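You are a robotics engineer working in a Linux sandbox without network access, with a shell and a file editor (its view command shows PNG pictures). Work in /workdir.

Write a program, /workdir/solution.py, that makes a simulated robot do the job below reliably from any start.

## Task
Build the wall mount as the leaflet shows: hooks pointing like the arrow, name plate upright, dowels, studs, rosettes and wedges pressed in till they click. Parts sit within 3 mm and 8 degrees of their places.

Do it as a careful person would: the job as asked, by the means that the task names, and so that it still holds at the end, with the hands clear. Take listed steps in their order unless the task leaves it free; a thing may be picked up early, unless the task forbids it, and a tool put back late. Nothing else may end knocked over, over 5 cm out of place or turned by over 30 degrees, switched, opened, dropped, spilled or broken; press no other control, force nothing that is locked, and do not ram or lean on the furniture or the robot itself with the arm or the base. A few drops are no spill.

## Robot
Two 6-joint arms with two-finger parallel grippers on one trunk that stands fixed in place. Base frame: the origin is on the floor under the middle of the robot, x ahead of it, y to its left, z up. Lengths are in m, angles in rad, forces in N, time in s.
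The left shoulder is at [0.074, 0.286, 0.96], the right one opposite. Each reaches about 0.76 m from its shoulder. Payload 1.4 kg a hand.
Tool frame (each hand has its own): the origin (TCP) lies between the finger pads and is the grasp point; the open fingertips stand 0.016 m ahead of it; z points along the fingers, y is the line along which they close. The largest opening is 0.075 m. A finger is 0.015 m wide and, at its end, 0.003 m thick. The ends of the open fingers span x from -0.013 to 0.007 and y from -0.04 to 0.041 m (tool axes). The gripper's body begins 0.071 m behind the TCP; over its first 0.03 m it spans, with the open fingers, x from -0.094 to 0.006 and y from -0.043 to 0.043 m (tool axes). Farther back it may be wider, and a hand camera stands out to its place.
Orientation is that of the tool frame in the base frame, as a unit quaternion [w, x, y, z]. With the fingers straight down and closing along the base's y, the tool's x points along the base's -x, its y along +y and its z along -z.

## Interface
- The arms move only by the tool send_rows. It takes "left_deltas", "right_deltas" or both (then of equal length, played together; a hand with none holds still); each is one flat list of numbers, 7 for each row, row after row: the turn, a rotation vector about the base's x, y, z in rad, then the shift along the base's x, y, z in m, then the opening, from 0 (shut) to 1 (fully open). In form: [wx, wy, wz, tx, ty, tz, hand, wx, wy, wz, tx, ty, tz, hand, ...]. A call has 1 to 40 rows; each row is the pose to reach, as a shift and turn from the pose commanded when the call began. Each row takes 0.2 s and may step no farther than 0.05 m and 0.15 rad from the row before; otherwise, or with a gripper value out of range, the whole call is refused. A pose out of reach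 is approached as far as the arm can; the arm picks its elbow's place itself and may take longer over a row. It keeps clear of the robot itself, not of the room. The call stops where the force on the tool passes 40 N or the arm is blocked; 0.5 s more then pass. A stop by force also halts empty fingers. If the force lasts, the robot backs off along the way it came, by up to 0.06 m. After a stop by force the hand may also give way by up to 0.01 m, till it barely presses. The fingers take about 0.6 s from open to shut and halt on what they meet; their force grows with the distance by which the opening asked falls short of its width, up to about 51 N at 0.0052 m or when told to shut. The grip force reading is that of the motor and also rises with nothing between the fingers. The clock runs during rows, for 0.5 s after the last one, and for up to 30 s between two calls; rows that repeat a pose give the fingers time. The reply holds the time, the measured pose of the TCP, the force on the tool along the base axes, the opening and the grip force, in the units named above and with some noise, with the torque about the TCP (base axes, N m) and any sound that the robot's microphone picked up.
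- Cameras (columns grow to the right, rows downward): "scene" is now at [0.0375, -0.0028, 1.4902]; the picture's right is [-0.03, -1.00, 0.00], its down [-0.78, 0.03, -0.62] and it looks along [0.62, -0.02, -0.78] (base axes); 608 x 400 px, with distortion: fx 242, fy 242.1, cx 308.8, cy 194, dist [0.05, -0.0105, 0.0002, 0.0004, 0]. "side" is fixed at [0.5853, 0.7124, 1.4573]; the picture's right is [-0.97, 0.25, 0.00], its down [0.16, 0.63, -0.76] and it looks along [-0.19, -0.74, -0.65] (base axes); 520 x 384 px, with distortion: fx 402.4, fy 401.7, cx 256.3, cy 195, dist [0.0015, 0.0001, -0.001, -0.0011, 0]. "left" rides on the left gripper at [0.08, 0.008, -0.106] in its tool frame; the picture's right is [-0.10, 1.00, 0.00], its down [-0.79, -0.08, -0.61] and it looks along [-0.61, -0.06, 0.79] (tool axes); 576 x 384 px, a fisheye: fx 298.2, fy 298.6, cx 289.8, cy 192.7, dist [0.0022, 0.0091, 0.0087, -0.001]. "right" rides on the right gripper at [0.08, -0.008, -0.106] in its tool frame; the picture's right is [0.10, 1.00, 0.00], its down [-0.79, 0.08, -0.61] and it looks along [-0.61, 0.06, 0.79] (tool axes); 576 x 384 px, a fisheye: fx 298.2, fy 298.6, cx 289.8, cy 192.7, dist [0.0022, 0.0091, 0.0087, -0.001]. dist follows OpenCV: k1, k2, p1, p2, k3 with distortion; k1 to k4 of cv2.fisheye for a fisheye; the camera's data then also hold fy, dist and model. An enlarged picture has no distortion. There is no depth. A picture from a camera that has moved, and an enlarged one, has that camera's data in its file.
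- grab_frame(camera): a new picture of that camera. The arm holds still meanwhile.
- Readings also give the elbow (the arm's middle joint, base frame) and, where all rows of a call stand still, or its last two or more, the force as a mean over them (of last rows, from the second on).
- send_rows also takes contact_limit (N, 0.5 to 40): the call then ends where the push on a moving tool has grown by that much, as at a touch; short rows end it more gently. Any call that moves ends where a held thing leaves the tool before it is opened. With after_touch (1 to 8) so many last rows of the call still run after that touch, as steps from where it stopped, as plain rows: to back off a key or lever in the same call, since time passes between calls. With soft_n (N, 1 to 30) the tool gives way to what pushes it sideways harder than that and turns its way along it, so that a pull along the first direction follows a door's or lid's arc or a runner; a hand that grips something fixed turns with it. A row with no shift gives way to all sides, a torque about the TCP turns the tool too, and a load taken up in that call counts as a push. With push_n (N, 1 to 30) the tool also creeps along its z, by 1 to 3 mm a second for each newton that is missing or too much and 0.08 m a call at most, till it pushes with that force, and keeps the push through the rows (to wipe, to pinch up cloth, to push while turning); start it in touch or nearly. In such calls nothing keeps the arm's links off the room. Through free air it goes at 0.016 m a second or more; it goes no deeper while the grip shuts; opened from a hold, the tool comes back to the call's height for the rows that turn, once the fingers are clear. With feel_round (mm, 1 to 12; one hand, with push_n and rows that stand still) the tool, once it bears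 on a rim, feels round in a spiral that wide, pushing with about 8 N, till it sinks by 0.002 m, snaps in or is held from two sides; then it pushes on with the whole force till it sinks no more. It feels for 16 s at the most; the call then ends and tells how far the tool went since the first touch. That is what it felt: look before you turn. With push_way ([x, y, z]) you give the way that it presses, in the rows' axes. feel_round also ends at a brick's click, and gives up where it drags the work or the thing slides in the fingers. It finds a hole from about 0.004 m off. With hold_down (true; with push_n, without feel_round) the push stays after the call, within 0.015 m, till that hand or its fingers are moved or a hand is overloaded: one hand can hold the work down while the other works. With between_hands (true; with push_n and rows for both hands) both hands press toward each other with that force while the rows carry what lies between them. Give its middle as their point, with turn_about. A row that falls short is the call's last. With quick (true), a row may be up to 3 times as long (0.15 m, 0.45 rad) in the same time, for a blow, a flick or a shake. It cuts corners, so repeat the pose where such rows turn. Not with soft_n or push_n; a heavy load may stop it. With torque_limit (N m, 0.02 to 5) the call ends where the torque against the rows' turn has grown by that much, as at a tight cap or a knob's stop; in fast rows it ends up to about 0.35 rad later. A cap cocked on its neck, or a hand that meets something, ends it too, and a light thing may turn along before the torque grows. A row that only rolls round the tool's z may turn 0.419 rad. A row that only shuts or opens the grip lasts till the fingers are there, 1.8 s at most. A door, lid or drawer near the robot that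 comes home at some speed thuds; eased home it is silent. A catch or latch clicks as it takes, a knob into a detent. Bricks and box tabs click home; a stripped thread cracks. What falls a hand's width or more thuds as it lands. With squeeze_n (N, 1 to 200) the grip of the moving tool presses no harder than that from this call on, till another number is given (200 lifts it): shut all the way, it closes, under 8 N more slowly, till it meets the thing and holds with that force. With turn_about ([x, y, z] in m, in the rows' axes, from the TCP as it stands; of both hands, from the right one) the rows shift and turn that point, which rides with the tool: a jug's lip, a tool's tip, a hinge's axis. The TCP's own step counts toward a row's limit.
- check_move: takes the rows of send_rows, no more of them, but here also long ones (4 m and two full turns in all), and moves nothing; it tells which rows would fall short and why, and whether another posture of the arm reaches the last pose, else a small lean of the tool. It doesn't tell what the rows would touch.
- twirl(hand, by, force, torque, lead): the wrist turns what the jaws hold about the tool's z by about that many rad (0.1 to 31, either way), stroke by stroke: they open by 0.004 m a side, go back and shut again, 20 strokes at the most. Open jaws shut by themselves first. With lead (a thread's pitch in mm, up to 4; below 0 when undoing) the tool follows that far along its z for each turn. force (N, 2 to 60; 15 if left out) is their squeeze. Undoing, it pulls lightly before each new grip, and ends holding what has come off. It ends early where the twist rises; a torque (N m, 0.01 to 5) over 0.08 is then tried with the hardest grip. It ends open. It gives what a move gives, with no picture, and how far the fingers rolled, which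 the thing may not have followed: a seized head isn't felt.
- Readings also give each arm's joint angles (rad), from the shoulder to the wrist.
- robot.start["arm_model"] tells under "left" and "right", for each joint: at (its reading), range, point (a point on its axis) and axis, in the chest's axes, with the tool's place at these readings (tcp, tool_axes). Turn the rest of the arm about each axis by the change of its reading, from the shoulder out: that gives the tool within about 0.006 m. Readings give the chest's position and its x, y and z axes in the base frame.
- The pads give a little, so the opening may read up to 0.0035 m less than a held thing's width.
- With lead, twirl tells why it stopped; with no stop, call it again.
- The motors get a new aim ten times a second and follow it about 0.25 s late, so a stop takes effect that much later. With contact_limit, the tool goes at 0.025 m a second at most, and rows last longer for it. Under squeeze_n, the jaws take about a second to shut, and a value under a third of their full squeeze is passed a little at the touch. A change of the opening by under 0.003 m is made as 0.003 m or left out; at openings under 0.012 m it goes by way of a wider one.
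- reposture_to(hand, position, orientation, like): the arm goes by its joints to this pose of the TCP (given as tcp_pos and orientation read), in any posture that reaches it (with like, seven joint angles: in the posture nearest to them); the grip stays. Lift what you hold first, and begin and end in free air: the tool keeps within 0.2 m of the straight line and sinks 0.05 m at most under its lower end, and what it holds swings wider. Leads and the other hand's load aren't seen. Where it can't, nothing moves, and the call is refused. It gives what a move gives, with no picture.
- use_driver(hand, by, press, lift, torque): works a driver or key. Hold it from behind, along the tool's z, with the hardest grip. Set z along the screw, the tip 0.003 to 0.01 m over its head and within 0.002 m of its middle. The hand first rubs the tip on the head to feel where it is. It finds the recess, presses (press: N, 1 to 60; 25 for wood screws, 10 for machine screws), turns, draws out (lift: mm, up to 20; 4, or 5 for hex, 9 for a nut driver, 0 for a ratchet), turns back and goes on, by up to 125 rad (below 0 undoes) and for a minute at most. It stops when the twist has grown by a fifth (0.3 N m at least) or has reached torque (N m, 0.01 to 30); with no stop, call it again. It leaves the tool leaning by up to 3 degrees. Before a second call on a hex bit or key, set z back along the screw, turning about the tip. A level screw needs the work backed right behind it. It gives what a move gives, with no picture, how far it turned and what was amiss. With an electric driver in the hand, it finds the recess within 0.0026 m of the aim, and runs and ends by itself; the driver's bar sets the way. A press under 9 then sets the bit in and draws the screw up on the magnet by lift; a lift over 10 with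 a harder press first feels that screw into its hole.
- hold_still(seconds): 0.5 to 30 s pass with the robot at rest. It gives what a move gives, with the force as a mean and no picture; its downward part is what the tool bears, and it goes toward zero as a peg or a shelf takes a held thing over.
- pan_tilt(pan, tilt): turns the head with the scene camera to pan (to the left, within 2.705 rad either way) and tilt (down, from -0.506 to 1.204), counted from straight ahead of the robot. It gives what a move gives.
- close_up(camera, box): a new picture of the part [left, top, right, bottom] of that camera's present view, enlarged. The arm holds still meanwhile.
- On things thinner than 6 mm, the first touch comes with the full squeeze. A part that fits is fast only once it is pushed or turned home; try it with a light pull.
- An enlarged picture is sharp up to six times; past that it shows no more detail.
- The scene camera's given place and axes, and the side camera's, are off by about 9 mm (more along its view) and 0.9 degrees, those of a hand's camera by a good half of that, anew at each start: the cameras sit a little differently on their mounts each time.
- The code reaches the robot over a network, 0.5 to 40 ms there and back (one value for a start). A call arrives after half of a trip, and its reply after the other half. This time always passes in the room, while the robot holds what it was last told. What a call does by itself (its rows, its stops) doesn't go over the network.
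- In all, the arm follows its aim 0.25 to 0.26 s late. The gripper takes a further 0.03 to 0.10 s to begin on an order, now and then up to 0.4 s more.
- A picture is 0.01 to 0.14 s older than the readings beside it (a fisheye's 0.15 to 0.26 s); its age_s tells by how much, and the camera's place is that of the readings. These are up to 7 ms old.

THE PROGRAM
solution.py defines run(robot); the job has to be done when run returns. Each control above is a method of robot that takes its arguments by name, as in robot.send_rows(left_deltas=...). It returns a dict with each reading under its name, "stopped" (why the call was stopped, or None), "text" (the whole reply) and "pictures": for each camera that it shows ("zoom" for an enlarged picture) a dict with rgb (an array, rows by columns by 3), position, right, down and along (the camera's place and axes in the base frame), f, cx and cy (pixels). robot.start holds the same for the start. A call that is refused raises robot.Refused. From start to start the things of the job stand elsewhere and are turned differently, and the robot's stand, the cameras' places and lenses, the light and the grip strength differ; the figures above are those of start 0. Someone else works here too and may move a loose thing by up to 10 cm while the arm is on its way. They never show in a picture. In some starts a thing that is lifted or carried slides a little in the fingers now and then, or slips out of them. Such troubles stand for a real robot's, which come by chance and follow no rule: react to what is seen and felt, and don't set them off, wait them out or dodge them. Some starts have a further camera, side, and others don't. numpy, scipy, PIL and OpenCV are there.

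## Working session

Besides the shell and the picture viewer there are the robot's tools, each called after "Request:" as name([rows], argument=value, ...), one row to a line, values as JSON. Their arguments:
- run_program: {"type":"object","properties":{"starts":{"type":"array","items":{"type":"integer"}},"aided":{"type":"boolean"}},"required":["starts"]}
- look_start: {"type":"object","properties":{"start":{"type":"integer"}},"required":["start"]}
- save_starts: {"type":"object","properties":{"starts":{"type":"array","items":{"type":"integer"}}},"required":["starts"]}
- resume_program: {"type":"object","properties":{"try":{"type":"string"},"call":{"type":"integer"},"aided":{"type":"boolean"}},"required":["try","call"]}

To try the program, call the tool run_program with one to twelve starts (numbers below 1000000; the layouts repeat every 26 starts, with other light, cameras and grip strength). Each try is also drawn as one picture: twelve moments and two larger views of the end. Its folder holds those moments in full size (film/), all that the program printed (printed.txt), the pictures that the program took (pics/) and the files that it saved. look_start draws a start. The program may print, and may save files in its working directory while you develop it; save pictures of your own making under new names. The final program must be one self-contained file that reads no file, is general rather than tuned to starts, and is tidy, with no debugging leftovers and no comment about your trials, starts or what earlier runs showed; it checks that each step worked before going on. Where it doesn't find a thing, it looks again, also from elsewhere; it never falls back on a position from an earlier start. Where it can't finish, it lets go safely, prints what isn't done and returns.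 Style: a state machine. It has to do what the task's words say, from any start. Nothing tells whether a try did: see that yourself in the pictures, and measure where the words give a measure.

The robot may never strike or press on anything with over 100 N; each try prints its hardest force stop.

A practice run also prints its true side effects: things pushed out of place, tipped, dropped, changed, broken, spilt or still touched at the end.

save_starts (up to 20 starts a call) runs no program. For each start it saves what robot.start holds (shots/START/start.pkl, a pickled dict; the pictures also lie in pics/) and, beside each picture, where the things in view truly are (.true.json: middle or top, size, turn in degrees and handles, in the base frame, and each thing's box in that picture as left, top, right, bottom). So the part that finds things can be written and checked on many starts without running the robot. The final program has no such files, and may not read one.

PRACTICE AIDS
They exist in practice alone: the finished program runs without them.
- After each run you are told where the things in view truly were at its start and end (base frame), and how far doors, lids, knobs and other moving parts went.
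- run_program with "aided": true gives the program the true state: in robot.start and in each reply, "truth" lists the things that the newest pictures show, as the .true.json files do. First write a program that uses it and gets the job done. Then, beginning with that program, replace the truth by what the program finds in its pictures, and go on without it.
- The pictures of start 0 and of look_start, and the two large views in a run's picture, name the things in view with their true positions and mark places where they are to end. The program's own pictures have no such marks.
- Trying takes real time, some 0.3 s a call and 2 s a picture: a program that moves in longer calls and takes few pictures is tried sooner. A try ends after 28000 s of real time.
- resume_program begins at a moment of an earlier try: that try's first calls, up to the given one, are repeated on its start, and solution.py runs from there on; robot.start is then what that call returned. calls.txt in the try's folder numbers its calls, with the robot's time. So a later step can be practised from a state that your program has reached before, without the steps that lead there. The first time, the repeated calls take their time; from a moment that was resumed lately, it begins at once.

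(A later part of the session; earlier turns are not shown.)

```bash
cd /workdir; cat src/60_rig.py
```

```text
# ---------------------------------------------------------------- the robot's controls

class Trouble(Exception):
    """A step did not go as planned; the message tells what was seen or felt."""


class Rig:
    """Moves the arms and takes pictures, in the work frame."""

    def __init__(self, robot):
        self.robot = robot
        self.arms = [Arm(hand) for hand in HANDS]
        self.reply = robot.start
        self.head = None
        self.clicked, self.pops = False, []
        for arm in self.arms:
            if "left_tcp_pos" not in robot.start: continue  # dev
            arm.take_readings(robot.start)
            arm.commanded = arm.read

    def call(self, control, **arguments):
        self.reply = getattr(self.robot, control)(**arguments)
        for arm in self.arms:
            if arm.hand + "_tcp_pos" in self.reply:
                arm.take_readings(self.reply)
        sounds = " ".join(line for line in self.reply["text"].splitlines() if line.startswith("heard"))
        for sound in re.findall("snap|click|pop", sounds):
            self.clicked = sound != "pop"
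            if not self.clicked:
                self.pops.append(min((arm.tool[:3, 3] for arm in self.arms), key=lambda spot: spot[2]))
        trace(control, arguments, self)  # dev
        return self.reply

    def send(self, arm, poses, opening=None, **options):
        """Runs through commanded poses of the base frame, one a row. Returns why it stopped, or None."""
        arm.opening = arm.opening if opening is None else opening
        if inject(self, arm, poses): return "the held thing left the tool"  # dev
        for first in range(0, len(poses), 40):
            batch = np.array(poses[first:first + 40])
            steps = difference(batch, arm.commanded)
            rows = np.c_[steps[:, 3:], steps[:, :3], np.full(len(steps), arm.opening)]
            stopped = self.call("send_rows", **{arm.hand + "_deltas": rows.ravel().tolist()}, **options)["stopped"]
            if not stopped and apart(batch[-1], arm.read)[0] > 0.012:
                stopped = "it fell short"
            arm.commanded = arm.read if stopped else batch[-1]
            log("     lag", short(difference(batch[-1], arm.read)))  # dev
            if stopped:
                return stopped
        return None

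    def follow(self, arm, path, stride=0.04, rest=0, wait=0, **options):
        """Runs through a list of joint readings, in rows of about that length, with still rows before and after."""
        poses, last = [arm.commanded] * wait, arm.linkage.joints(arm.commanded)
        for q in np.clip(path, LOWEST + 0.005, HIGHEST - 0.005):
            fine = arm.linkage.chain(np.linspace(last, q, 9))[2]
            far, turn = apart(fine[1:], fine[:-1])
            count = int(np.ceil(8 * max(far.max() / stride, turn.max() / min(stride * 5, 0.14), 1e-3)))
            poses += list(arm.linkage.chain(np.linspace(last, q, count + 1)[1:])[2])
            last = q
        return self.send(arm, poses + poses[-1:] * rest, **options)

    def glide(self, arm, *poses, stride=0.01, rest=2, **options):
        """Moves the tool through these poses in straight lines. Returns why it stopped, or None."""
        path = [q for A, B in zip((arm.aim, *poses), poses) for q in arm.straight(A, B, stride)]
        return self.follow(arm, path, rest=rest, **options)

    def creep(self, arm, goal, back=None, **options):
        """Eases the tool in to a goal, after backing off from it by that shift. The joints then lag much alike each time.

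        Their friction may be taken for a touch, so a stop counts only if it comes again.
        """
        goal = nudged(goal, arm.lag)
        starts = [arm.aim] if back is None else [shifted(goal, back)] * 2
        far = apart(starts[0], goal)[0]
        steps = [between(goal, starts[0], left / far) for left in np.array([8, 5.5, 3.5, 2, 1, 0.4]) * MM if left < far]
        return (self.glide(arm, *starts[1:], *starts[1:], *steps, goal, **options)
                and self.glide(arm, goal, stride=2 * MM, **options))

    def bear(self, arm, goal, force, stroke=np.zeros(3)):
        """Takes the tool to a goal, presses straight down there with that force through a stroke, and eases off again."""
        goal = nudged(goal, arm.lag)
        path, along = arm.straight(arm.aim, goal, 2 * MM), arm.straight(goal, shifted(goal, stroke), 3 * MM)
        rising, falling = ((0.2, 0.4, 0.6, 0.75, 0.9, 1), (1, 0.6, 0.2, 0)) if force > 8 else ((0.5, 1), (0,))
        path += [arm.bearing(path[-1], force * share) for share in rising] + [arm.bearing(q, force) for q in along]
        path += [arm.bearing(along[-1], force * share) for share in falling]
        self.follow(arm, path, rest=2, contact_limit=min(force + 14, 36))

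    def travel(self, arm, goal, relief, gap=None, load=None, room=0.015, leaving=()):
        """Moves the tool through the leaving poses, then over the relief to the goal; load lists what it holds.

        The fingers go to the gap once they are above everything.
        """
        cloud = np.vstack([hand_points(arm.gap), *([] if gap is None else [hand_points(gap)]), *([] if load is None else [load])])
        arm.commanded = between(arm.commanded, arm.read, 0.3 if apart(arm.commanded, arm.read)[0] < 4 * MM else 1)
        relief = relief.grown(8)
        poses = [arm.aim, *leaving]
        for height in np.arange(0.03, 0.32, 0.01):
            ends = arm.raised(poses[-1], height), arm.raised(goal, height)
            tools = arm.pose_at(np.linspace(*arm.joints_for(np.array(ends)), 50))
            if min(relief.clearance(points).min() for points in (apply(tools, cloud), wrist_points(tools))) > room:
                break
        up = [q for A, B in zip(poses, poses[1:]) for q in arm.straight(A, B, 0.01)]
        up += arm.straight(poses[-1], ends[0], 0.02) + [arm.joints_for(ends[0])]
        arm.offset = arm.lag = np.zeros(6)
        onward = [arm.joints_for(ends[1])] * 2 + arm.straight(ends[1], goal, 0.02)
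        if gap is None:
            stopped = self.follow(arm, up + onward, rest=2)
        else:
            stopped = self.follow(arm, up) if ends[0][2, 3] > poses[0][2, 3] else None
            stopped = stopped or self.follow(arm, onward, rest=2, wait=3, opening=min(gap / FULL_GAP, 1.0))
        if stopped or apart(arm.tool, goal)[0] > 0.015:
            raise Trouble(f"the {arm.hand} hand did not get through: {stopped or 'the goal is out of its reach'}")
        if gap is not None and arm.gap > gap + 4 * MM:
            raise Trouble(f"the {arm.hand} hand's fingers do not shut")

    def park(self, arm, relief_of):
        if np.abs(arm.q - arm.parked).max() > 0.05:
            self.travel(arm, arm.pose_at(arm.parked), relief_of(), room=0.03)

    def set_gap(self, arm, gap, **options):
        self.send(arm, [arm.commanded] * 2, opening=min(gap / FULL_GAP, 1.0), **options)

    def picture(self, camera, box=None):
        if box is None:
            return View(self.call("grab_frame", camera=camera)["pictures"][camera])
        return View(self.call("close_up", camera=camera, box=[int(v) for v in box])["pictures"]["zoom"])

    def close_up(self, camera, wide, points, least):
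        """An enlarged picture of these points of a wide one, no smaller than so many of its pixels."""
        pixels = wide.project(points)
        low, high = pixels.min(0), pixels.max(0)
        half = np.minimum(np.maximum((high - low) / 2, least / 2), wide.size / 2)
        middle = np.clip((low + high) / 2, half, wide.size - half)
        view = self.picture(camera, np.r_[middle - half, middle + half])
        view.pose = wide.pose
        return view

    def look_closely(self, arm, wide, part):
        """A close-up of a part from where the hand's camera took this wide picture; that one itself for a long part."""
        shape = part.kind.shape
        if shape.size > 0.1:
            return wide
        view = self.close_up(arm.hand, wide, apply(part.pose, shape.middle + (shape.corners - shape.middle) * 1.5), 64)
        view.faint = 0.07
        return view

    def find_tray(self):
        """Sets the work frame by the head camera. Returns whether the tray was found."""
        wide = self.picture("scene")
        wide.pose = inverse(flat_pose(0.52, 0, 0.751)) @ wide.told
        likeness, seen = tray_likeness(wide), wide.pose
        tries = [flat_pose(x, y, 0, yaw) @ seen for x in np.arange(-0.2, 0.2, 0.02)
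                 for y in np.arange(-0.24, 0.25, 0.02) for yaw in np.arange(-3, 4) * 5 * DEG]
        wide.pose = max(tries, key=likeness)
        likeness, seen = tray_likeness(wide), wide.pose
        step, _ = search(lambda x: likeness(nudged(seen, x, np.zeros(3))), np.repeat([0.012, 0.02], 3))
        wide.pose = nudged(seen, step, np.zeros(3))
        locate_camera([wide], TRAY, reaches=(4, 2))
        views = [self.close_up("scene", wide, box_corners(MAT[:2], y, [0]), 60) for y in ((-0.42, 0), (0, 0.42))]
        _, weights = locate_camera(views, TRAY, reaches=(8, 4, 2))
        base = views[0].pose @ inverse(views[0].told)
        wide.pose = base @ wide.told
        self.head = wide
        origin = inverse(base)[:3, 3]
        for arm in self.arms:
            arm.base = inverse(flat_pose(*origin, -yaw_of(base)))
        log("tray", origin, yaw_of(base) / DEG, weights.mean())  # dev
        return weights.mean() > 0.4

    def find_fingers(self, arm):
        """Measures how the hand's camera sits, if the fingers show well enough."""
        views, gaps = [self.picture(arm.hand)], [arm.gap]
        for gap in (0.055, 0.03):
            self.set_gap(arm, gap)
            views.append(self.picture(arm.hand, (190, 125, 390, 258)))
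            gaps.append(arm.gap)
        self.set_gap(arm, FULL_GAP)
        for view in views:
            view.pose = inverse(arm.read) @ view.told
        arm.mount, support = find_mount(views, gaps)
        log("mount", arm.hand, difference(arm.mount, inverse(arm.read) @ views[0].told) * 1000, support)  # dev
        arm.mount_known = support > 0.45

    def overview(self):
        """A view straight down on the table, joined from enlarged pictures of the head camera; None without the tray."""
        boxes = [box_corners((-0.24, 0.2), (y - 0.165, y + 0.165), [0]) for y in (-0.39, -0.13, 0.13, 0.39)]
        views = [self.close_up("scene", self.head, box, 60) for box in boxes]
        wide = self.picture("scene")
        if not self.follow_tray(views):
            return None
        for view in [wide] + views:
            view.pose = self.head.pose
        return mosaic([wide] + views, (-0.26, 0.3), (-0.62, 0.62))

    def follow_tray(self, views):
        """Lets the work frame go along with the tray if it has slid. Returns whether these views show the tray."""
        T, weights = fit_pose(views, TRAY, np.eye(4), likely_moves(5 * MM, 1e-6, 1e-6, 1 * DEG), (), (8 * MM, 4 * MM, 2 * MM))
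        far, turn = apart(T, np.eye(4))
        log("tray at", short(difference(T, np.eye(4))), weights.mean())  # dev
        if far + 0.3 * turn > 1.5 * MM and weights.mean() > 0.4:
            self.head.pose = inverse(T) @ self.head.pose
            for arm in self.arms:
                arm.base = inverse(T) @ arm.base
        return weights.mean() > 0.3

    def look(self, arm, things=(), held=(), pressing=False):
        """A picture of the hand's camera, placed by the tray in it, or by the readings where the tray doesn't show.

        Things and held list (shape, pose) pairs that may hide the tray, the latter in the tool frame.
        """
        view = self.picture(arm.hand)
        expected = arm.tool @ arm.mount
        carried = [(gripper_shape(round(arm.gap / MM)), np.eye(4)), *held]
        known, tray = arm.calibrated, TRAY if expected[2, 3] > 0.045 else TRAY_FROM_THE_SIDE
        for rough in (False, True) if known else (True,):
            view.pose = expected
            if rough:
                likeness = tray_likeness(view, [(s, arm.tool @ T) for s, T in carried])
                spread = np.repeat([0.004, 0.015] if known else [0.012, 0.05], 3)
                view.pose = nudged(expected, search(lambda x: likeness(nudged(expected, x)), spread)[0])
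            others = [*things, *((s, view.pose @ inverse(arm.mount) @ T) for s, T in carried)]
            information, weights = locate_camera([view], tray, others, (8, 4, 2.5), *((0.0014, 0.006) if known else ()))
            seen = view.pose @ inverse(arm.mount)
            log("look", arm.hand, rough, len(weights), weights.mean(), short(difference(seen, arm.tool)))  # dev
            if len(weights) > 80 and weights.mean() > 0.45 and (not known or apart(seen, arm.tool)[0] < 0.012):
                if not pressing:
                    if np.trace(np.linalg.inv(information + np.eye(6))[:3, :3]) < (0.7 * MM) ** 2:
                        arm.learn(seen)
                    arm.offset = difference(seen, arm.pose_at(arm.q))
                return view
            if len(weights) <= 80:
                break
        view.pose = expected
        return view
```

```bash
cd /workdir; cat src/70_job.py
```

```text
# ---------------------------------------------------------------- the job

State = enum.Enum("State", "PREPARE SURVEY CALIBRATE PLAN SEARCH EXAMINE APPROACH GRASP CARRY ALIGN DRAW ENTER PUSH "
                           "RELEASE CHECK PRESS SHOVE RECOVER FINISH")
# Tool poses of the left hand from which its camera sees the tray: place, yaw and tilt in degrees.
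CALIBRATION_POSES = [((-0.1, 0.1, 0.17), 0, 35), ((-0.08, 0.12, 0.15), -80, 10), ((-0.12, 0, 0.16), -30, 20),
                     ((-0.1, 0.25, 0.15), 60, 15), ((-0.05, 0.3, 0.14), 0, 30)]
SEARCH_POSES = [((-0.02, 0.1, 0.2), 0, 0), ((0, 0.36, 0.2), 0, 0), ((0.1, 0.3, 0.2), 0, 15),
                ((-0.1, 0.2, 0.2), -80, 0), ((-0.1, 0.45, 0.2), 60, 0)]
# How far along the line of sight, where the camera is least sure, a part is aimed off at each try to enter.
ENTRY_OFFSETS = np.array([0, 0, 0, -0.8, 0.8, -1.6, 1.6]) * MM
# How far behind its middle, away from the hook, a wedge is pressed at each try.
WEDGE_OFFSETS = np.array([3.2, 2.2, 4.2, 1.5, 3.2, 2.2]) * MM
MOST_SETBACKS = 60


class Job:
    """The state machine. Each state is a method that returns the next state; whatever goes wrong leads to RECOVER."""

    def __init__(self, robot):
        self.rig = Rig(robot)
        self.bench = None
        self.arm = self.part = self.transfer = self.target = self.held = self.in_hand = self.intended = None
        self.drifts = []
        self.setbacks = 0.0
        self.tries = Counter()

    def run(self):
        state = State.PREPARE
        state = resumed(self, state)  # dev
        while state:
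            log("==", state.name, self.part and self.part.kind.name, "%.0f s, cpu %.0f, %d MB" % (time.time() - STARTED, time.process_time(), __import__("resource").getrusage(0).ru_maxrss / 1000))  # dev
            checkpoint(self, state)  # dev
            try:
                state = getattr(self, state.name.lower())()
            except Exception as trouble:
                self.note(f"{state.name.lower()}: {trouble}")
                if not isinstance(trouble, Trouble): log("CRASH", __import__("traceback").format_exc())  # dev
                state = None if state is State.FINISH else State.RECOVER if self.bench else State.FINISH
            if state and self.setbacks > MOST_SETBACKS + (0 if self.held is None else 5):
                state = State.FINISH

    def note(self, setback):
        print(setback)
        self.setbacks += 1

    # ------------------------------------------------------------ looking

    def look(self, pressing=False):
        held = [] if self.held is None else [(self.part.kind.shape, self.held)]
        return self.rig.look(self.arm, self.bench.things(self.part if held else None), held, pressing)

    def fingers_in(self, view):
        """The gripper's shape and pose in a view of the hand's camera."""
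        return gripper_shape(round(self.arm.gap / MM)), view.pose @ inverse(self.arm.mount)

    def hiding(self, view, part):
        """What may hide a part in a view of the hand's camera: the fingers, the tray, and other parts."""
        near = [other for other in self.bench.parts if other is not part
                and np.linalg.norm(other.middle - view.eye) < np.linalg.norm(part.middle - view.eye) + 0.1]
        return [self.fingers_in(view), (TRAY, np.eye(4)), *shapes_of(near)]

    def shows(self, view, part):
        return share_shown(view, part.kind.shape, part.pose, self.hiding(view, part)) > 0.35

    def refit(self, part, wide, earlier=()):
        """Finds a part that stands by itself anew in a view of the hand's camera. Returns whether it is there."""
        close, others = self.rig.look_closely(self.arm, wide, part), self.hiding(wide, part)
        support, T = fit_at_rest(part, close, others, earlier, self.bench.open_places())
        log("refit", part.kind.name, short(difference(T, part.pose)), support, "at", (T[:3, 3] / MM).round(1))  # dev
        snap("refit", close, [(part.kind.shape, T)], others=others)  # dev
        if support < (FAIR if earlier or part.place or part.kind is HOOK
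                      else max(SURE - 0.06 * self.bench.doubted(part.kind), FAIR)):
            return False
        if part.place and T[2, 3] < part.place.pose[2, 3]:
            sight = wide.eye - part.middle
            T = shifted(T, sight * (part.place.pose - T)[2, 3] / max(sight[2], 0.04))
        part.pose, part.seen_closely, part.doubtful = T, True, False
        return True

    def look_at_held(self, pressing=False):
        """Finds the part in the fingers anew, unless other parts hide it, and sets its pose. Returns the wide view."""
        if abs(self.held_width() - self.transfer.width) > 3 * MM:
            raise Trouble(f"the fingers are {self.arm.gap / MM:.1f} mm apart, which is not the part's width")
        view, part = self.look(pressing), self.part
        shape, tool, others = part.kind.shape, self.fingers_in(view)[1], self.hiding(view, part)
        part.pose = tool @ self.held
        shown = share_shown(view, shape, part.pose, others) / (share_shown(view, shape, part.pose, others[:2]) + 0.01)
        if shown < 0.48:
            log("held hidden", shown, "at", (part.pose[:3, 3] / MM).round(1))  # dev
            return view
        close, others[0] = self.rig.look_closely(self.arm, view, part), (gripper_shape(round(self.arm.gap / MM) + 0.8), tool)
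        still = self.in_hand and keeps_still(close, self.in_hand, shape, part.pose, others[0])
        support, T = fit_in_fingers(close, shape, part.pose, tool, others, still, pressing, 0.3 * (1 - shown))
        self.in_hand = close
        log("held", short(difference(inverse(tool) @ T, self.held)), support, shown, "still" if still else "moved", "at", (T[:3, 3] / MM).round(1), "axis", (T[:2, 2] / DEG).round(1))  # dev
        snap("held", close, [(part.kind.shape, T)], others=others)  # dev
        if support > 0.35:
            part.pose, self.held = T, inverse(tool) @ T
        elif not pressing:
            raise Trouble(f"the {part.kind.name} does not show in the fingers as it should")
        return view

    def held_width(self):
        return self.arm.gap + 1.5 * MM

    def look_from(self, arm, place, yaw, tilt):
        """Takes the arm to a pose that is given for the left hand. Returns its camera's view, or None."""
        self.take(arm)
        T = tool_pose(np.multiply(place, (1, arm.side, 1)), yaw * DEG * arm.side, tilt * DEG)
        self.rig.travel(arm, arm.within_reach(T), self.bench.relief(), FULL_GAP)
        if not arm.mount_known:
            self.rig.find_fingers(arm)
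        return self.look() if arm.mount_known else None

    def take_stock(self, view, around, reach, hints=()):
        """Takes stock of the parts within that distance of a point, by a view of the hand's camera."""
        flat = mosaic([view], *(around[:2, None] + (-reach, reach)), grain=0.5 * MM)
        self.bench.take_stock(flat, [self.fingers_in(view)], hints)

    def look_around(self, view):
        """Looks for the part in the rest of this view, since it is not where it was taken to be."""
        part, bench = self.part, self.bench
        self.note(f"The {part.kind.name} is not where it was taken to be.")
        bench.parts.remove(part)
        bench.doubts.append(part)
        bench.failures.append(self.arm.tool)
        missing = bench.missing(part.kind)
        self.take_stock(view, part.middle, 0.16, [part.middle])
        return State.PLAN if bench.missing(part.kind) < missing else State.SURVEY

    def check_guides(self, view):
        """Makes sure that the parts through and along which the held one is to go are in their places."""
        for guide in self.bench.guides_of(self.target.place):
            if self.shows(view, guide):
                T, weights = fit_pose([view], guide.kind.shape, guide.pose, likely_moves(1 * MM, 1e-5, 1e-4, 1 * DEG),
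                                      self.hiding(view, guide), (4 * MM, 2 * MM, 0.8 * MM))
                log("guide", guide.kind.name, short(difference(T, guide.place.pose)), len(weights), weights.mean())  # dev
                if weights.mean() > 0.25:
                    guide.pose = guide.pose if guide.kind is HOOK else T
                elif not self.tries[guide, self.target.place]:
                    self.tries[guide, self.target.place] += 1
                    raise Trouble(f"the {guide.kind.name} does not show in its place")

    # ------------------------------------------------------------ moving

    def take(self, arm):
        """Makes this the working arm, with the other one out of its way."""
        self.arm = arm
        for other in self.rig.arms:
            if other is not arm:
                self.rig.park(other, self.bench.relief)

    def plate_is_off(self):
        """Whether the held part is a stud for which the plate's hole lies too far beside the board's."""
        place = self.target.place
        return (self.part.kind is STUD and np.linalg.norm(self.bench.play_at(place)[:2]) > 1.3 * MM
                and self.tries["draw", place] < 5)

    def goal(self):
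        """The pose in which the held part is to be let go; a stud has to pass both the plate and the board."""
        play = self.bench.play_at(self.target.place)
        if self.part.kind is STUD and not self.plate_is_off():
            play = np.clip(0.3 * play, -0.4 * MM, 0.4 * MM)
        return nudged(self.target.pose, play)

    def over_mouth(self, height):
        """The held part's pose at that height over the one in which it begins to enter."""
        goal, place = self.goal(), self.target.place
        if place:
            return shifted(goal, place.mouth(height)[:3, 3] - self.target.pose[:3, 3])
        depth = -self.bench.relief(self.part).grown(2).clearance(apply(goal, self.part.kind.shape.skin))
        return shifted(goal, EZ * (max(depth, 0) + height))

    def allowance(self, view):
        """How far to aim beside the mouth: against the drift of tries that were blocked, and toward the wrist, from
        under which the tool swings away when a peg touches the rim."""
        part = self.part
        swing = 0.004 * ((self.arm.tool @ WRIST)[:3] - part.middle) * is_round(part.kind)
        guess = unit((part.middle - view.eye) * (1, 1, 0)) * ENTRY_OFFSETS[len(self.drifts)]
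        return (guess - 0.8 * np.mean(self.drifts or [-swing / 0.8], axis=0)) * (1, 1, 0)

    def choose_release(self, places):
        """Plans anew where to let go of the part as it now lies in the fingers."""
        target = plan_release(self.transfer, self.held, places, self.bench.surroundings(self.part))
        if target is None:
            raise Trouble(f"there is no room to put the {self.part.kind.name} down as it is held")
        self.target = target
        self.setbacks += 0.25
        log("release at", self.target.pose[:3, 3] / MM, lean(self.target.tool), bool(self.target.place))  # dev
        return State.CARRY

    def press_down(self, tool, clicks):
        for force in (17, 24, 30) if clicks else (2,):
            self.rig.bear(self.arm, tool, force)
            if self.rig.clicked:
                break

    def let_go(self, play):
        """Opens the fingers and draws them back from the part."""
        self.held = None
        self.rig.glide(self.arm, self.arm.tool @ pose(-EZ * self.transfer.retreat), wait=2,
                       opening=min((self.transfer.width + 2 * play) / FULL_GAP, 1.0))

    def set_down(self):
        """Lowers what the hand holds till it meets something, and lets it go."""
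        arm = self.arm
        room = self.bench.relief(self.part).clearance(apply(arm.tool, hand_points(arm.gap)))
        self.rig.glide(arm, shifted(arm.aim, -EZ * max(room - 2 * MM, 0)), stride=3 * MM, contact_limit=8)
        self.let_go(4 * MM)

    def hover(self, arm, down, height):
        """Brings the shut fingers to that height over a pose in which they touch a part, steering by the camera."""
        self.take(arm)
        self.intended, goal = down, shifted(down, EZ * height)
        self.rig.travel(arm, arm.raised(goal, goal[2, 3] + 0.025), self.bench.relief(), 0.0)
        self.rig.clicked = False
        self.look()
        back = arm.run_up(goal, self.bench.relief().grown(2), hand_points(0.0))
        for share in (0.8, 0.5, 0.5, 0.5):
            if self.rig.creep(arm, goal, back, contact_limit=15):
                raise Trouble(f"the fingers met something above the {self.part.kind.name}")
            self.look()
            arm.make_up(goal, share)
            log("miss", short(difference(arm.tool, goal)))  # dev
            if np.linalg.norm((arm.tool - goal)[:2, 3]) < 0.9 * MM:
                break

    def after_push(self):
        """A click tells that the part is home; without one, it takes a look."""
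        if not (self.part.place.clicks and self.rig.clicked):
            return State.CHECK
        self.part.pose, self.part.home = self.part.place.pose, True
        log("placed", self.part.kind.name, "clicked")  # dev
        return State.SURVEY

    # ------------------------------------------------------------ states

    def prepare(self):
        """Finds the tray and the leaflet with the head camera."""
        if self.bench is None:
            for arm in self.rig.arms:
                self.rig.follow(arm, [arm.parked])
        for pan, tilt in ((0.0, 1.0), (0.1, 0.9), (-0.1, 1.1)):
            self.rig.call("pan_tilt", pan=pan, tilt=tilt)
            if self.rig.find_tray():
                self.bench = Bench(self.rig.arms, find_leaflet(self.rig.head), self.bench and self.bench.parts)
                return State.SURVEY
        raise Trouble("the tray is not to be seen")

    def survey(self):
        """Takes stock of the parts with the head camera."""
        self.part = self.intended = None
        self.take(None)
        view = self.rig.overview()
        if view is None:
            self.note("The tray is not where it was seen.")
            return State.PREPARE
        self.bench.take_stock(view)
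        return State.PLAN if all(arm.calibrated for arm in self.rig.arms) else State.CALIBRATE

    def calibrate(self):
        """Learns how each arm's readings err, from views of the tray."""
        for arm in self.rig.arms:
            for lookout in CALIBRATION_POSES * 2:
                if not arm.calibrated:
                    self.look_from(arm, *lookout)
            if not arm.calibrated:
                raise Trouble(f"the {arm.hand} hand's camera does not find the tray or the fingers")
        self.bench.ground = self.bench.fixed_things(self.rig.arms)
        return State.PLAN

    def plan(self):
        """Chooses the part to be dealt with next, and what to do with it."""
        bench, places = self.bench, self.bench.open_places()
        self.transfer = None
        while self.rig.pops:
            bench.loosen_near(self.rig.pops.pop())
        self.part = next((part for part in bench.parts if part.doubtful), None)
        if self.part:
            return State.EXAMINE
< truncated lines 282-308 >
        if sweep == 4:
            self.note(f"No loose {kind.name} is to be seen.")
            return State.FINISH
        view = self.look_from(self.rig.arms[sweep % 2], *SEARCH_POSES[turn])
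        self.take_stock(view, self.arm.tool[:3, 3], 0.25)
        return State.SURVEY if turn == len(SEARCH_POSES) - 1 else State.PLAN

    def examine(self):
        """Takes a hand's camera to where it sees the part well."""
        self.tries["examine", self.part] += 1
        self.setbacks += 0.25
        found = plan_look(self.part, self.rig.arms, self.bench.surroundings())
        if found is None or self.tries["examine", self.part] > 8:
            self.part.seen_closely, self.part.doubtful = True, False
            return State.PLAN
        arm, self.intended = found
        log("examine", arm.hand, lean(self.intended), self.intended[:3, 3] / MM)  # dev
        self.take(arm)
        self.rig.travel(arm, self.intended, self.bench.relief(), FULL_GAP)
        return State.CHECK

    def approach(self):
        """Comes down to the part in two steps, and finds it anew at each."""
        arm, part, source = self.transfer.arm, self.part, self.transfer.source
        self.take(arm)
        self.intended = source.tool
        behind = inverse(source.pose) @ source.tool @ pose(-EZ * self.transfer.retreat)
        T = part.pose @ behind
        self.rig.travel(arm, arm.raised(T, T[2, 3] + 0.05), self.bench.relief(), self.transfer.width + 2 * source.play)
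        view = self.look()
        if not self.shows(view, part):
            if not part.seen_closely:
                return State.EXAMINE
        elif not self.refit(part, view):
            return self.look_around(view)
        if self.bench.place_taken_by(part):
            return State.CHECK
        far, turn = apart(part.pose, source.pose)
        if far > 4 * MM or turn > 8 * DEG:
            self.setbacks += 0.25
            return State.PLAN
        T = part.pose
        if self.rig.glide(arm, T @ behind, contact_limit=20) and self.rig.creep(arm, T @ behind, contact_limit=15):
            raise Trouble("the hand met something above the part")
        near = self.look()
        if self.shows(near, part) and not self.refit(part, near, [view]):
            return self.look_around(near)
        if apart(part.pose, T)[0] > 4 * MM:
            raise Trouble(f"the {part.kind.name} has moved")
        return State.GRASP

    def grasp(self):
        """Brings the fingers round the part, shuts them, and keeps a picture of how it lies between them."""
        arm, part = self.arm, self.part
        grip = inverse(self.transfer.source.pose) @ self.transfer.source.tool
        goal = part.pose @ grip
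        for attempt in range(3):
            if self.rig.creep(arm, goal, -goal[:3, 2] * 7 * MM if attempt else None, contact_limit=15):
                raise Trouble(f"the fingers met something beside the {part.kind.name}")
            view = self.look()
            miss = apart(arm.tool, goal)[0]
            log("miss", short(difference(arm.tool, goal)))  # dev
            if miss < 1.4 * MM:
                break
            arm.make_up(goal, 0.7)
        if miss > 3 * MM:
            raise Trouble(f"the fingers stay {miss / MM:.0f} mm short of their place on the {part.kind.name}")
        self.rig.set_gap(arm, 0)
        if abs(self.held_width() - self.transfer.width) > 3 * MM:
            self.let_go(self.transfer.source.play)
            part.doubtful = True
            raise Trouble(f"the fingers did not shut on the {part.kind.name} as planned")
        self.held, self.in_hand = pinched(inverse(arm.tool) @ part.pose, grip), self.rig.look_closely(arm, view, part)
        snap("grasp", self.in_hand, [(part.kind.shape, arm.tool @ self.held)], others=self.hiding(view, part))  # dev
        self.tries["recover"] = 0
        return State.CARRY

    def carry(self):
        """Takes the part over its target, high enough for the camera to see it past the other parts."""
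        arm, relief, skin = self.arm, self.bench.relief(self.part), self.part.kind.shape.skin
        poses = shifted(self.over_mouth(14 * MM), np.outer(np.arange(4) * 15 * MM, EZ))
        tools = poses @ inverse(self.held)
        sights = [relief.openness(tool[None, :3] @ CAMERA, apply(T, skin[::7]))[0] for T, tool in zip(poses, tools)]
        best = (np.minimum(sights, 0.85) - (arm.margin(tools) < 0.05)).argmax()
        self.intended = self.target.tool
        DROP[0] = self.part.kind.name  # dev
        self.rig.travel(arm, tools[best], relief, load=apply(self.held, skin[::len(skin) // 300 + 1]),
                        leaving=[arm.raised(arm.tool, arm.tool[2, 3] + 0.022)])
        self.drifts = []
        return State.ALIGN

    def align(self):
        """Brings the part down to just over its mouth, steering by the camera."""
        arm, part, place = self.arm, self.part, self.target.place
        height = (1.2 if place and not place.travel else 3) * MM
        relief, aimed = self.bench.relief(part).grown(2), None
        for attempt in range(8):
            view = self.look_at_held()
            far, turn = apart(self.target.pose @ inverse(self.held), self.target.tool)
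            if far > 3.5 * MM or turn > 4 * DEG:
                return self.choose_release(self.bench.open_places() if place else [])
            if place and attempt < 2:
                self.check_guides(view)
            goal = shifted(self.over_mouth(height), self.allowance(view))
            miss = difference(part.pose, goal)
            log("miss", short(miss))  # dev
            if attempt and fits_mouth(part.kind, miss, (0.85 + 0.15 * attempt) * (1 if place else 2)):
                arm.lag, self.rig.clicked = difference(arm.aim, arm.tool), False
                return State.DRAW if self.plate_is_off() else State.ENTER
            if attempt:
                arm.make_up(aimed, 0.8 if attempt == 1 else 0.5)
            aimed = goal @ inverse(self.held)
            if not attempt:
                back = arm.run_up(aimed, relief, np.vstack([hand_points(arm.gap), apply(self.held, part.kind.shape.skin)]))
            if self.rig.creep(arm, aimed, back, contact_limit=12):
                raise Trouble(f"the hand or the {part.kind.name} met something on the way down")
        raise Trouble(f"the {part.kind.name} stays {np.linalg.norm(miss[:2]) / MM:.1f} mm off its aim")

    def draw(self):
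        """Dips a stud into the plate's hole, and draws that over the hole in the board."""
        arm, place = self.arm, self.target.place
        self.tries["draw", place] += 1
        off = self.bench.play_at(place)[:3]
        dipped = shifted(arm.aim, EZ * (BOARD + 3 * MM - self.part.pose[2, 3]))
        drawn = shifted(dipped, -off - unit(off) * 0.4 * MM * self.tries["draw", place])
        log("draw", off / MM)  # dev
        self.rig.glide(arm, dipped, drawn, stride=1 * MM, contact_limit=12)
        self.rig.glide(arm, shifted(arm.aim, EZ * 0.02), stride=3 * MM)
        return State.ALIGN

    def enter(self):
        """Lowers the part gently as far as it goes without a push, and looks whether it went in."""
        arm, part, place, start = self.arm, self.part, self.target.place, self.part.pose
        rim = place.last_rim if place else self.over_mouth(0)[2, 3]
        low = max(self.goal()[2, 3], place.pose[2, 3] + 4 * MM if place and place.clicks else -1)
        if place and not place.travel and start[2, 3] < rim + 2.5 * MM:
            return State.RELEASE
        if rim - low < 3 * MM:
            return State.PUSH
        self.rig.glide(arm, shifted(arm.aim, EZ * (low - MM - start[2, 3])), stride=1.5 * MM, contact_limit=12)
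        self.look_at_held(pressing=True)
        if part.pose[2, 3] < rim - 2.2 * MM:
            return State.RELEASE if place and self.goal()[2, 3] > max(place.pose[2, 3] + MM, part.pose[2, 3] - 3 * MM) else State.PUSH
        log("BLOCKED")  # dev
        self.rig.glide(arm, shifted(arm.tool, EZ * (self.over_mouth(10 * MM) - part.pose)[2, 3]), stride=3 * MM)
        self.drifts.append(np.clip((part.pose - start)[:3, 3], -MM, MM))
        if len(self.drifts) == len(ENTRY_OFFSETS):
            raise Trouble(f"the {part.kind.name} does not go in")
        return State.ALIGN

    def push(self):
        """Takes the part all the way down, harder each time until it clicks."""
        part, place, goal = self.part, self.target.place, self.goal()
        clicks, before = place and place.clicks and goal[2, 3] < place.pose[2, 3] + MM, part.pose[2, 3]
        self.press_down(goal @ inverse(self.held), clicks)
        if not (clicks and self.rig.clicked):
            self.look_at_held(pressing=True)
            if place and not place.clicks and min(before, part.pose[2, 3]) > goal[2, 3] + 3 * MM:
                raise Trouble(f"the {part.kind.name} stops short")
        return State.RELEASE

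    def release(self):
        """Lets the part go. One that has gone in without a click is still to be pressed."""
        part, place = self.part, self.target.place
        self.let_go(self.target.play)
        if part.kind is PLATE: FAKE[0] = False  # dev
        if place:
            part.place, part.pose, self.tries["press", place] = place, place.holding(part.pose), 0
            return State.PRESS if place.clicks and not self.rig.clicked else self.after_push()
        fall = self.bench.relief(part).clearance(apply(self.target.pose, part.kind.shape.skin))
        part.pose = nudged(shifted(self.target.pose, -EZ * fall * (fall > 3 * MM)),
                           difference(part.pose, self.target.pose) * (1, 1, 0, 0, 0, 1))
        return State.CHECK

    def check(self):
        """Looks how the part has come to rest. One that seems to have left its place is looked at from elsewhere too."""
        part, bench, untouched = self.part, self.bench, self.part.doubtful
        view = self.look()
        if not self.shows(view, part):
            bench.failures.append(self.arm.tool)
            return State.EXAMINE
        seen = self.refit(part, view)
        place = part.place or bench.place_taken_by(part)
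        if seen and place and bench.stands_in(part, place):
            log("off by", short(difference(place.nearest(part.pose), place.pose)))  # dev
            part.place, part.pose = place, place.holding(part.pose)
            down = part.pose[2, 3] < place.pose[2, 3] + 1.5 * MM
            part.home = down and (not place.clicks or self.tries["press", place] >= 4)
            log("placed", part.kind.name, short(difference(part.pose, place.pose)), "home", part.home)  # dev
        elif part.place and self.tries["doubt", part] < 2 - seen:
            self.tries["doubt", part] += 1
            bench.failures.append(self.arm.tool)
            return State.EXAMINE
        elif not seen:
            return self.look_around(view)
        elif place:
            self.note(f"The {part.kind.name} is off its place.")
            part.place, part.home = None, False
        self.tries["doubt", part] = self.tries["examine", part] = 0
        return State.PLAN if untouched or part.place and not part.home else State.SURVEY

    def press(self):
        """Presses a part home with the shut fingers; a wedge with their flat side toward its hook."""
        part, place = self.part, self.part.place
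        self.tries["press", place] += 1
        proud, found = max(part.pose[2, 3] - place.pose[2, 3], 0), None
        top = apply(part.pose, EZ * part.kind.shape.corners[:, 2].max()) - EZ * proud
        if self.tries["press", place] <= len(WEDGE_OFFSETS):
            arms, surroundings = self.rig.arms, self.bench.surroundings(part)
            found = (plan_touch(top - EX * WEDGE_OFFSETS[self.tries["press", place] - 1], arms, surroundings, yaws=(-90, 90))
                     if part.kind is WEDGE else plan_touch(top, arms, surroundings))
        if found is None:
            self.note(f"The {part.kind.name} cannot be pressed home.")
            return State.FINISH
        arm, down = found
        log("press", arm.hand, lean(down), down[:3, 3] / MM)  # dev
        self.hover(arm, down, proud + 3 * MM)
        self.press_down(down, True)
        self.rig.glide(arm, shifted(down, EZ * (proud + 0.03)))
        return self.after_push()

    def shove(self):
        """Moves a part that no hand can take as it lies, with the shut fingers."""
        part, kind = self.part, self.bench.open_places()[0].kind
        self.note(f"No hand can take the {part.kind.name} as it lies.")
        self.tries["shove", kind] += 1
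        found = plan_shove(part, self.rig.arms, self.bench.surroundings(part))
        if self.tries["shove", kind] > 12:
            return State.FINISH
        if found is None:
            part.seen_closely = False
            return State.SURVEY
        arm, down, stroke, force = found
        log("shove", arm.hand, lean(down), down[:3, 3] / MM, stroke / MM, force, "from", part.middle / MM)  # dev
        self.hover(arm, down, part.skin[:, 2].max() + 3 * MM - apply(down, EZ * TIP)[2])
        self.rig.bear(arm, down, force, stroke)
        self.rig.glide(arm, shifted(arm.tool, EZ * 0.03 - unit(stroke) * 5 * MM))
        self.bench.failures.append(down)
        part.pose, part.seen_closely, part.doubtful = shifted(part.pose, stroke - unit(stroke) * 4 * MM), False, True
        return State.SURVEY

    def recover(self):
        """Finds a safe way to be rid of what the hand holds, and goes back to looking."""
        arm, part = self.arm, self.part
        if self.intended is not None:
            self.bench.failures.append(self.intended)
            self.intended = None
        if self.held is None:
            return State.SURVEY
        self.tries["recover"] += 1
        for guide in self.bench.guides_of(self.target.place) if self.target.place else ():
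            guide.doubtful = True
        self.rig.set_gap(arm, 0)
        if arm.gap < 2 * MM:
            print(f"The {part.kind.name} has left the fingers.")
            self.held, part.pose, part.seen_closely = None, self.transfer.source.pose, False
            self.bench.failures.append(self.transfer.source.tool)
            return State.SURVEY
        self.transfer = self.transfer._replace(width=self.held_width())
        if self.tries["recover"] < 3:
            return self.choose_release([])
        self.set_down()
        part.pose, part.seen_closely = self.transfer.source.pose, False
        return State.SURVEY

    def finish(self):
        """Tells what is left undone, and takes the hands away."""
        parts = self.bench.parts if self.bench else []
        left = Counter(place.kind.name for place in PLACES if not any(p.place is place and p.home for p in parts))
        inspect(self)  # dev
        print("Not done: " + ", ".join(f"{count} x {name}" for name, count in left.items()) if left else "Done.")
        if self.held is not None:
            self.set_down()
        if self.bench:
            self.take(None)
        return None


def run(robot):
    Job(robot).run()
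```

```bash
cd /workdir; sed -n 278,312p src/70_job.py; cat src/65_bench.py
```

```text
            bench.loosen_near(self.rig.pops.pop())
        self.part = next((part for part in bench.parts if part.doubtful), None)
        if self.part:
            return State.EXAMINE
        bench.settle()
        self.part = next((part for part in bench.parts if part.place and not part.home), None)
        if self.part:
            return State.PRESS
        if places and give_up(self, places[0].kind): return State.PLAN  # dev
        if not places:
            return State.FINISH
        kind = places[0].kind
        parts = (bench.strays() if self.tries["shove", kind] < 4 else []) or bench.loose(kind)
        if not parts:
            return State.SEARCH
        self.transfer = bench.next_transfer(parts, places, self.rig.arms)
        if self.transfer and try_shove(self): return State.SHOVE  # dev
        if self.transfer is None:
            self.part = min(parts, key=lambda part: part.seen_closely)
            return State.SHOVE if self.part.seen_closely else State.EXAMINE
        self.part, self.target = self.transfer.part, self.transfer.target
        self.part.pose = self.transfer.source.pose
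        self.setbacks += 0 if self.target.place else 0.25 if self.transfer.cost < 9 else 1
        log("plan", self.transfer.arm.hand, self.transfer.cost, "width", self.transfer.width / MM, *[(lean(s.tool), s.play / MM, (s.pose[:3, 3] / MM).round(1)) for s in (self.transfer.source, self.target)], "grip", (inverse(self.part.pose) @ self.transfer.source.tool)[:3, 3] / MM)  # dev
        return State.APPROACH

    def search(self):
        """Looks for a missing part with a hand's camera, from another pose each time."""
        kind = self.bench.open_places()[0].kind
        sweep, turn = divmod(self.tries["search", kind], len(SEARCH_POSES))
        self.tries["search", kind] += 1
        if sweep == 4:
            self.note(f"No loose {kind.name} is to be seen.")
            return State.FINISH
        view = self.look_from(self.rig.arms[sweep % 2], *SEARCH_POSES[turn])
# ---------------------------------------------------------------- the things on the table

class Bench:
    """What is known about the table and the parts on it."""
    FINDING_ORDER = (BATTEN, HOOK, PLATE, WEDGE, ROSETTE, STUD, DOWEL)

    def __init__(self, arms, leaflet, parts=None):
        self.leaflet = [(LEAFLET, leaflet)]
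        self.ground = self.fixed_things(arms)
        self.parts, self.failures, self.doubts = parts or [], [], []
        self.latest, self.calm, self.count_when_calm = None, None, 0

    def fixed_things(self, arms):
        """The relief of the tray, the leaflet, the wall and the robot's platform."""
        ground = BARE_TRAY.plus(self.leaflet)
        tops = [apply(arms[0].base, box_corners((-0.2, 0.172), (-0.44, 0.44), [0.876])), *(arm.platform for arm in arms)]
        for top in sorted(tops, key=lambda top: top[0, 2]):
            ground.fill(top, top[0, 2])
        ground.fill(box_corners((-1, 1), (-1, WALL), [0]), 1)
        return ground

    def things(self, without=None):
        return shapes_of(part for part in self.parts if part is not without)

    def relief(self, without=None):
        return self.ground.plus(self.things(without))

    def surroundings(self, without=None):
        return Surroundings(self.relief(without), self.failures)

    def loose(self, kind=None):
        return [part for part in self.parts if part.place is None and kind in (None, part.kind)]

    def strays(self):
        """The loose parts that lie on the board."""
        return [part for part in self.loose() if TRAY.solids[1].covers(part.skin, 3 * MM)]

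    def missing(self, kind):
        return kind.count - sum(part.kind is kind for part in self.parts)

    def doubted(self, kind):
        return sum(part.kind is kind for part in self.doubts)

    def open_places(self):
        """The empty places of the first step that has any."""
        taken = [part.place for part in self.parts]
        return next(filter(None, ([place for place in stage if place not in taken] for stage in STAGES)), [])

    def stands_in(self, part, place):
        """Whether a part is in a place. Once later parts pin it there, it is not to be taken out for being askew."""
        pinned = any(other.place and place in other.place.guides for other in self.parts)
        return place.kind is part.kind and place.takes(part.pose, 3 if pinned else 1)

    def place_taken_by(self, part):
        """The empty place in which a loose part stands already, or None."""
        return next((place for place in self.open_places() if self.stands_in(part, place)), None)

    def take_stock(self, view, covers=(), hints=()):
        """Checks the loose parts against a view straight down, and looks for those that are missing.

        A view without covers is the head camera's, and is compared with the calm one. Without hints, what is
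        missing is put down where it is likeliest, as a doubtful part.
        """
        finder = Finder(view, [part for part in self.parts if part.place], [*self.leaflet, *covers], self.doubts,
                        None if covers else self.calm, self.open_places())
        for part in sorted(self.loose(), key=lambda part: np.linalg.norm(part.middle - view.eye)):
            merit = finder.confirm(part)
            unchanged = not covers and part.seen_closely and finder.unchanged(part)
            if merit is None or merit > 0.3 or unchanged or covers and part.seen_closely:
                finder.accept(part)
            if merit is None or merit < 0.5: log("confirm", part.kind.name, part.middle / MM, merit, unchanged)  # dev
        self.parts = finder.parts
        known = len(self.parts)
        for sure in (True,) if hints else (True, False):
            for kind in filter(self.missing, self.FINDING_ORDER):
                least = 0.45 if sure else min(0.1 + 0.05 * self.doubted(kind), 0.4)
                finder.find(kind, self.missing(kind), least, hints)
        for part in self.parts[known:]:
            part.doubtful = bool(part.merit < 0.5 or self.calm is not None and not covers or self.place_taken_by(part))
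        if not covers:
            self.latest = finder.evidence.light
        for part in self.parts[known:]: log("found", part.kind.name, part.merit, (part.middle / MM).round(1), part.pose[:3, 2].round(2), yaw_of(part.pose) / DEG)  # dev
        if len(self.parts) != known or known < 19: snap("stock", view, self.things(), 1)  # dev

    def settle(self):
        """Takes the head camera's latest view as the calm one, unless parts have gone missing."""
        if len(self.parts) >= self.count_when_calm:
            self.calm, self.count_when_calm = self.latest, len(self.parts)

    def loosen_near(self, spot):
        """Takes note that the push fit nearest to this spot has been heard to come out."""
        fits = [part for part in self.parts if part.place and part.place.clicks]
        for part in sorted(fits, key=lambda part: np.linalg.norm(part.middle - spot))[:1]:
            part.home, part.doubtful = False, True

    def guides_of(self, place):
        """The parts through and along which a part goes into this place."""
        return [part for guide in place.guides for part in self.parts if part.place is guide]

    def play_at(self, place):
        """The shift and turn by which a place goes along with its guide."""
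        for guide in self.guides_of(place) if place else ():
            return difference(guide.pose @ inverse(guide.place.pose) @ place.pose, place.pose) * (1, 1, 0, 0, 0, 1)
        return np.zeros(6)

    def next_transfer(self, parts, places, arms):
        """The best next move of one of these parts toward the places, or off the board if it is of another kind."""
        best = None
        for most, enough in ((1, 2.3), (4, 3.9)):
            for part in parts:
                transfer = plan_transfer(part, places if part.kind is places[0].kind else [], arms,
                                         self.surroundings(part), most)
                if transfer and (best is None or transfer.cost < best.cost):
                    best = transfer
                if best and best.cost < enough:
                    return best
            if best and best.cost < 3.9:
                break
        return best
```

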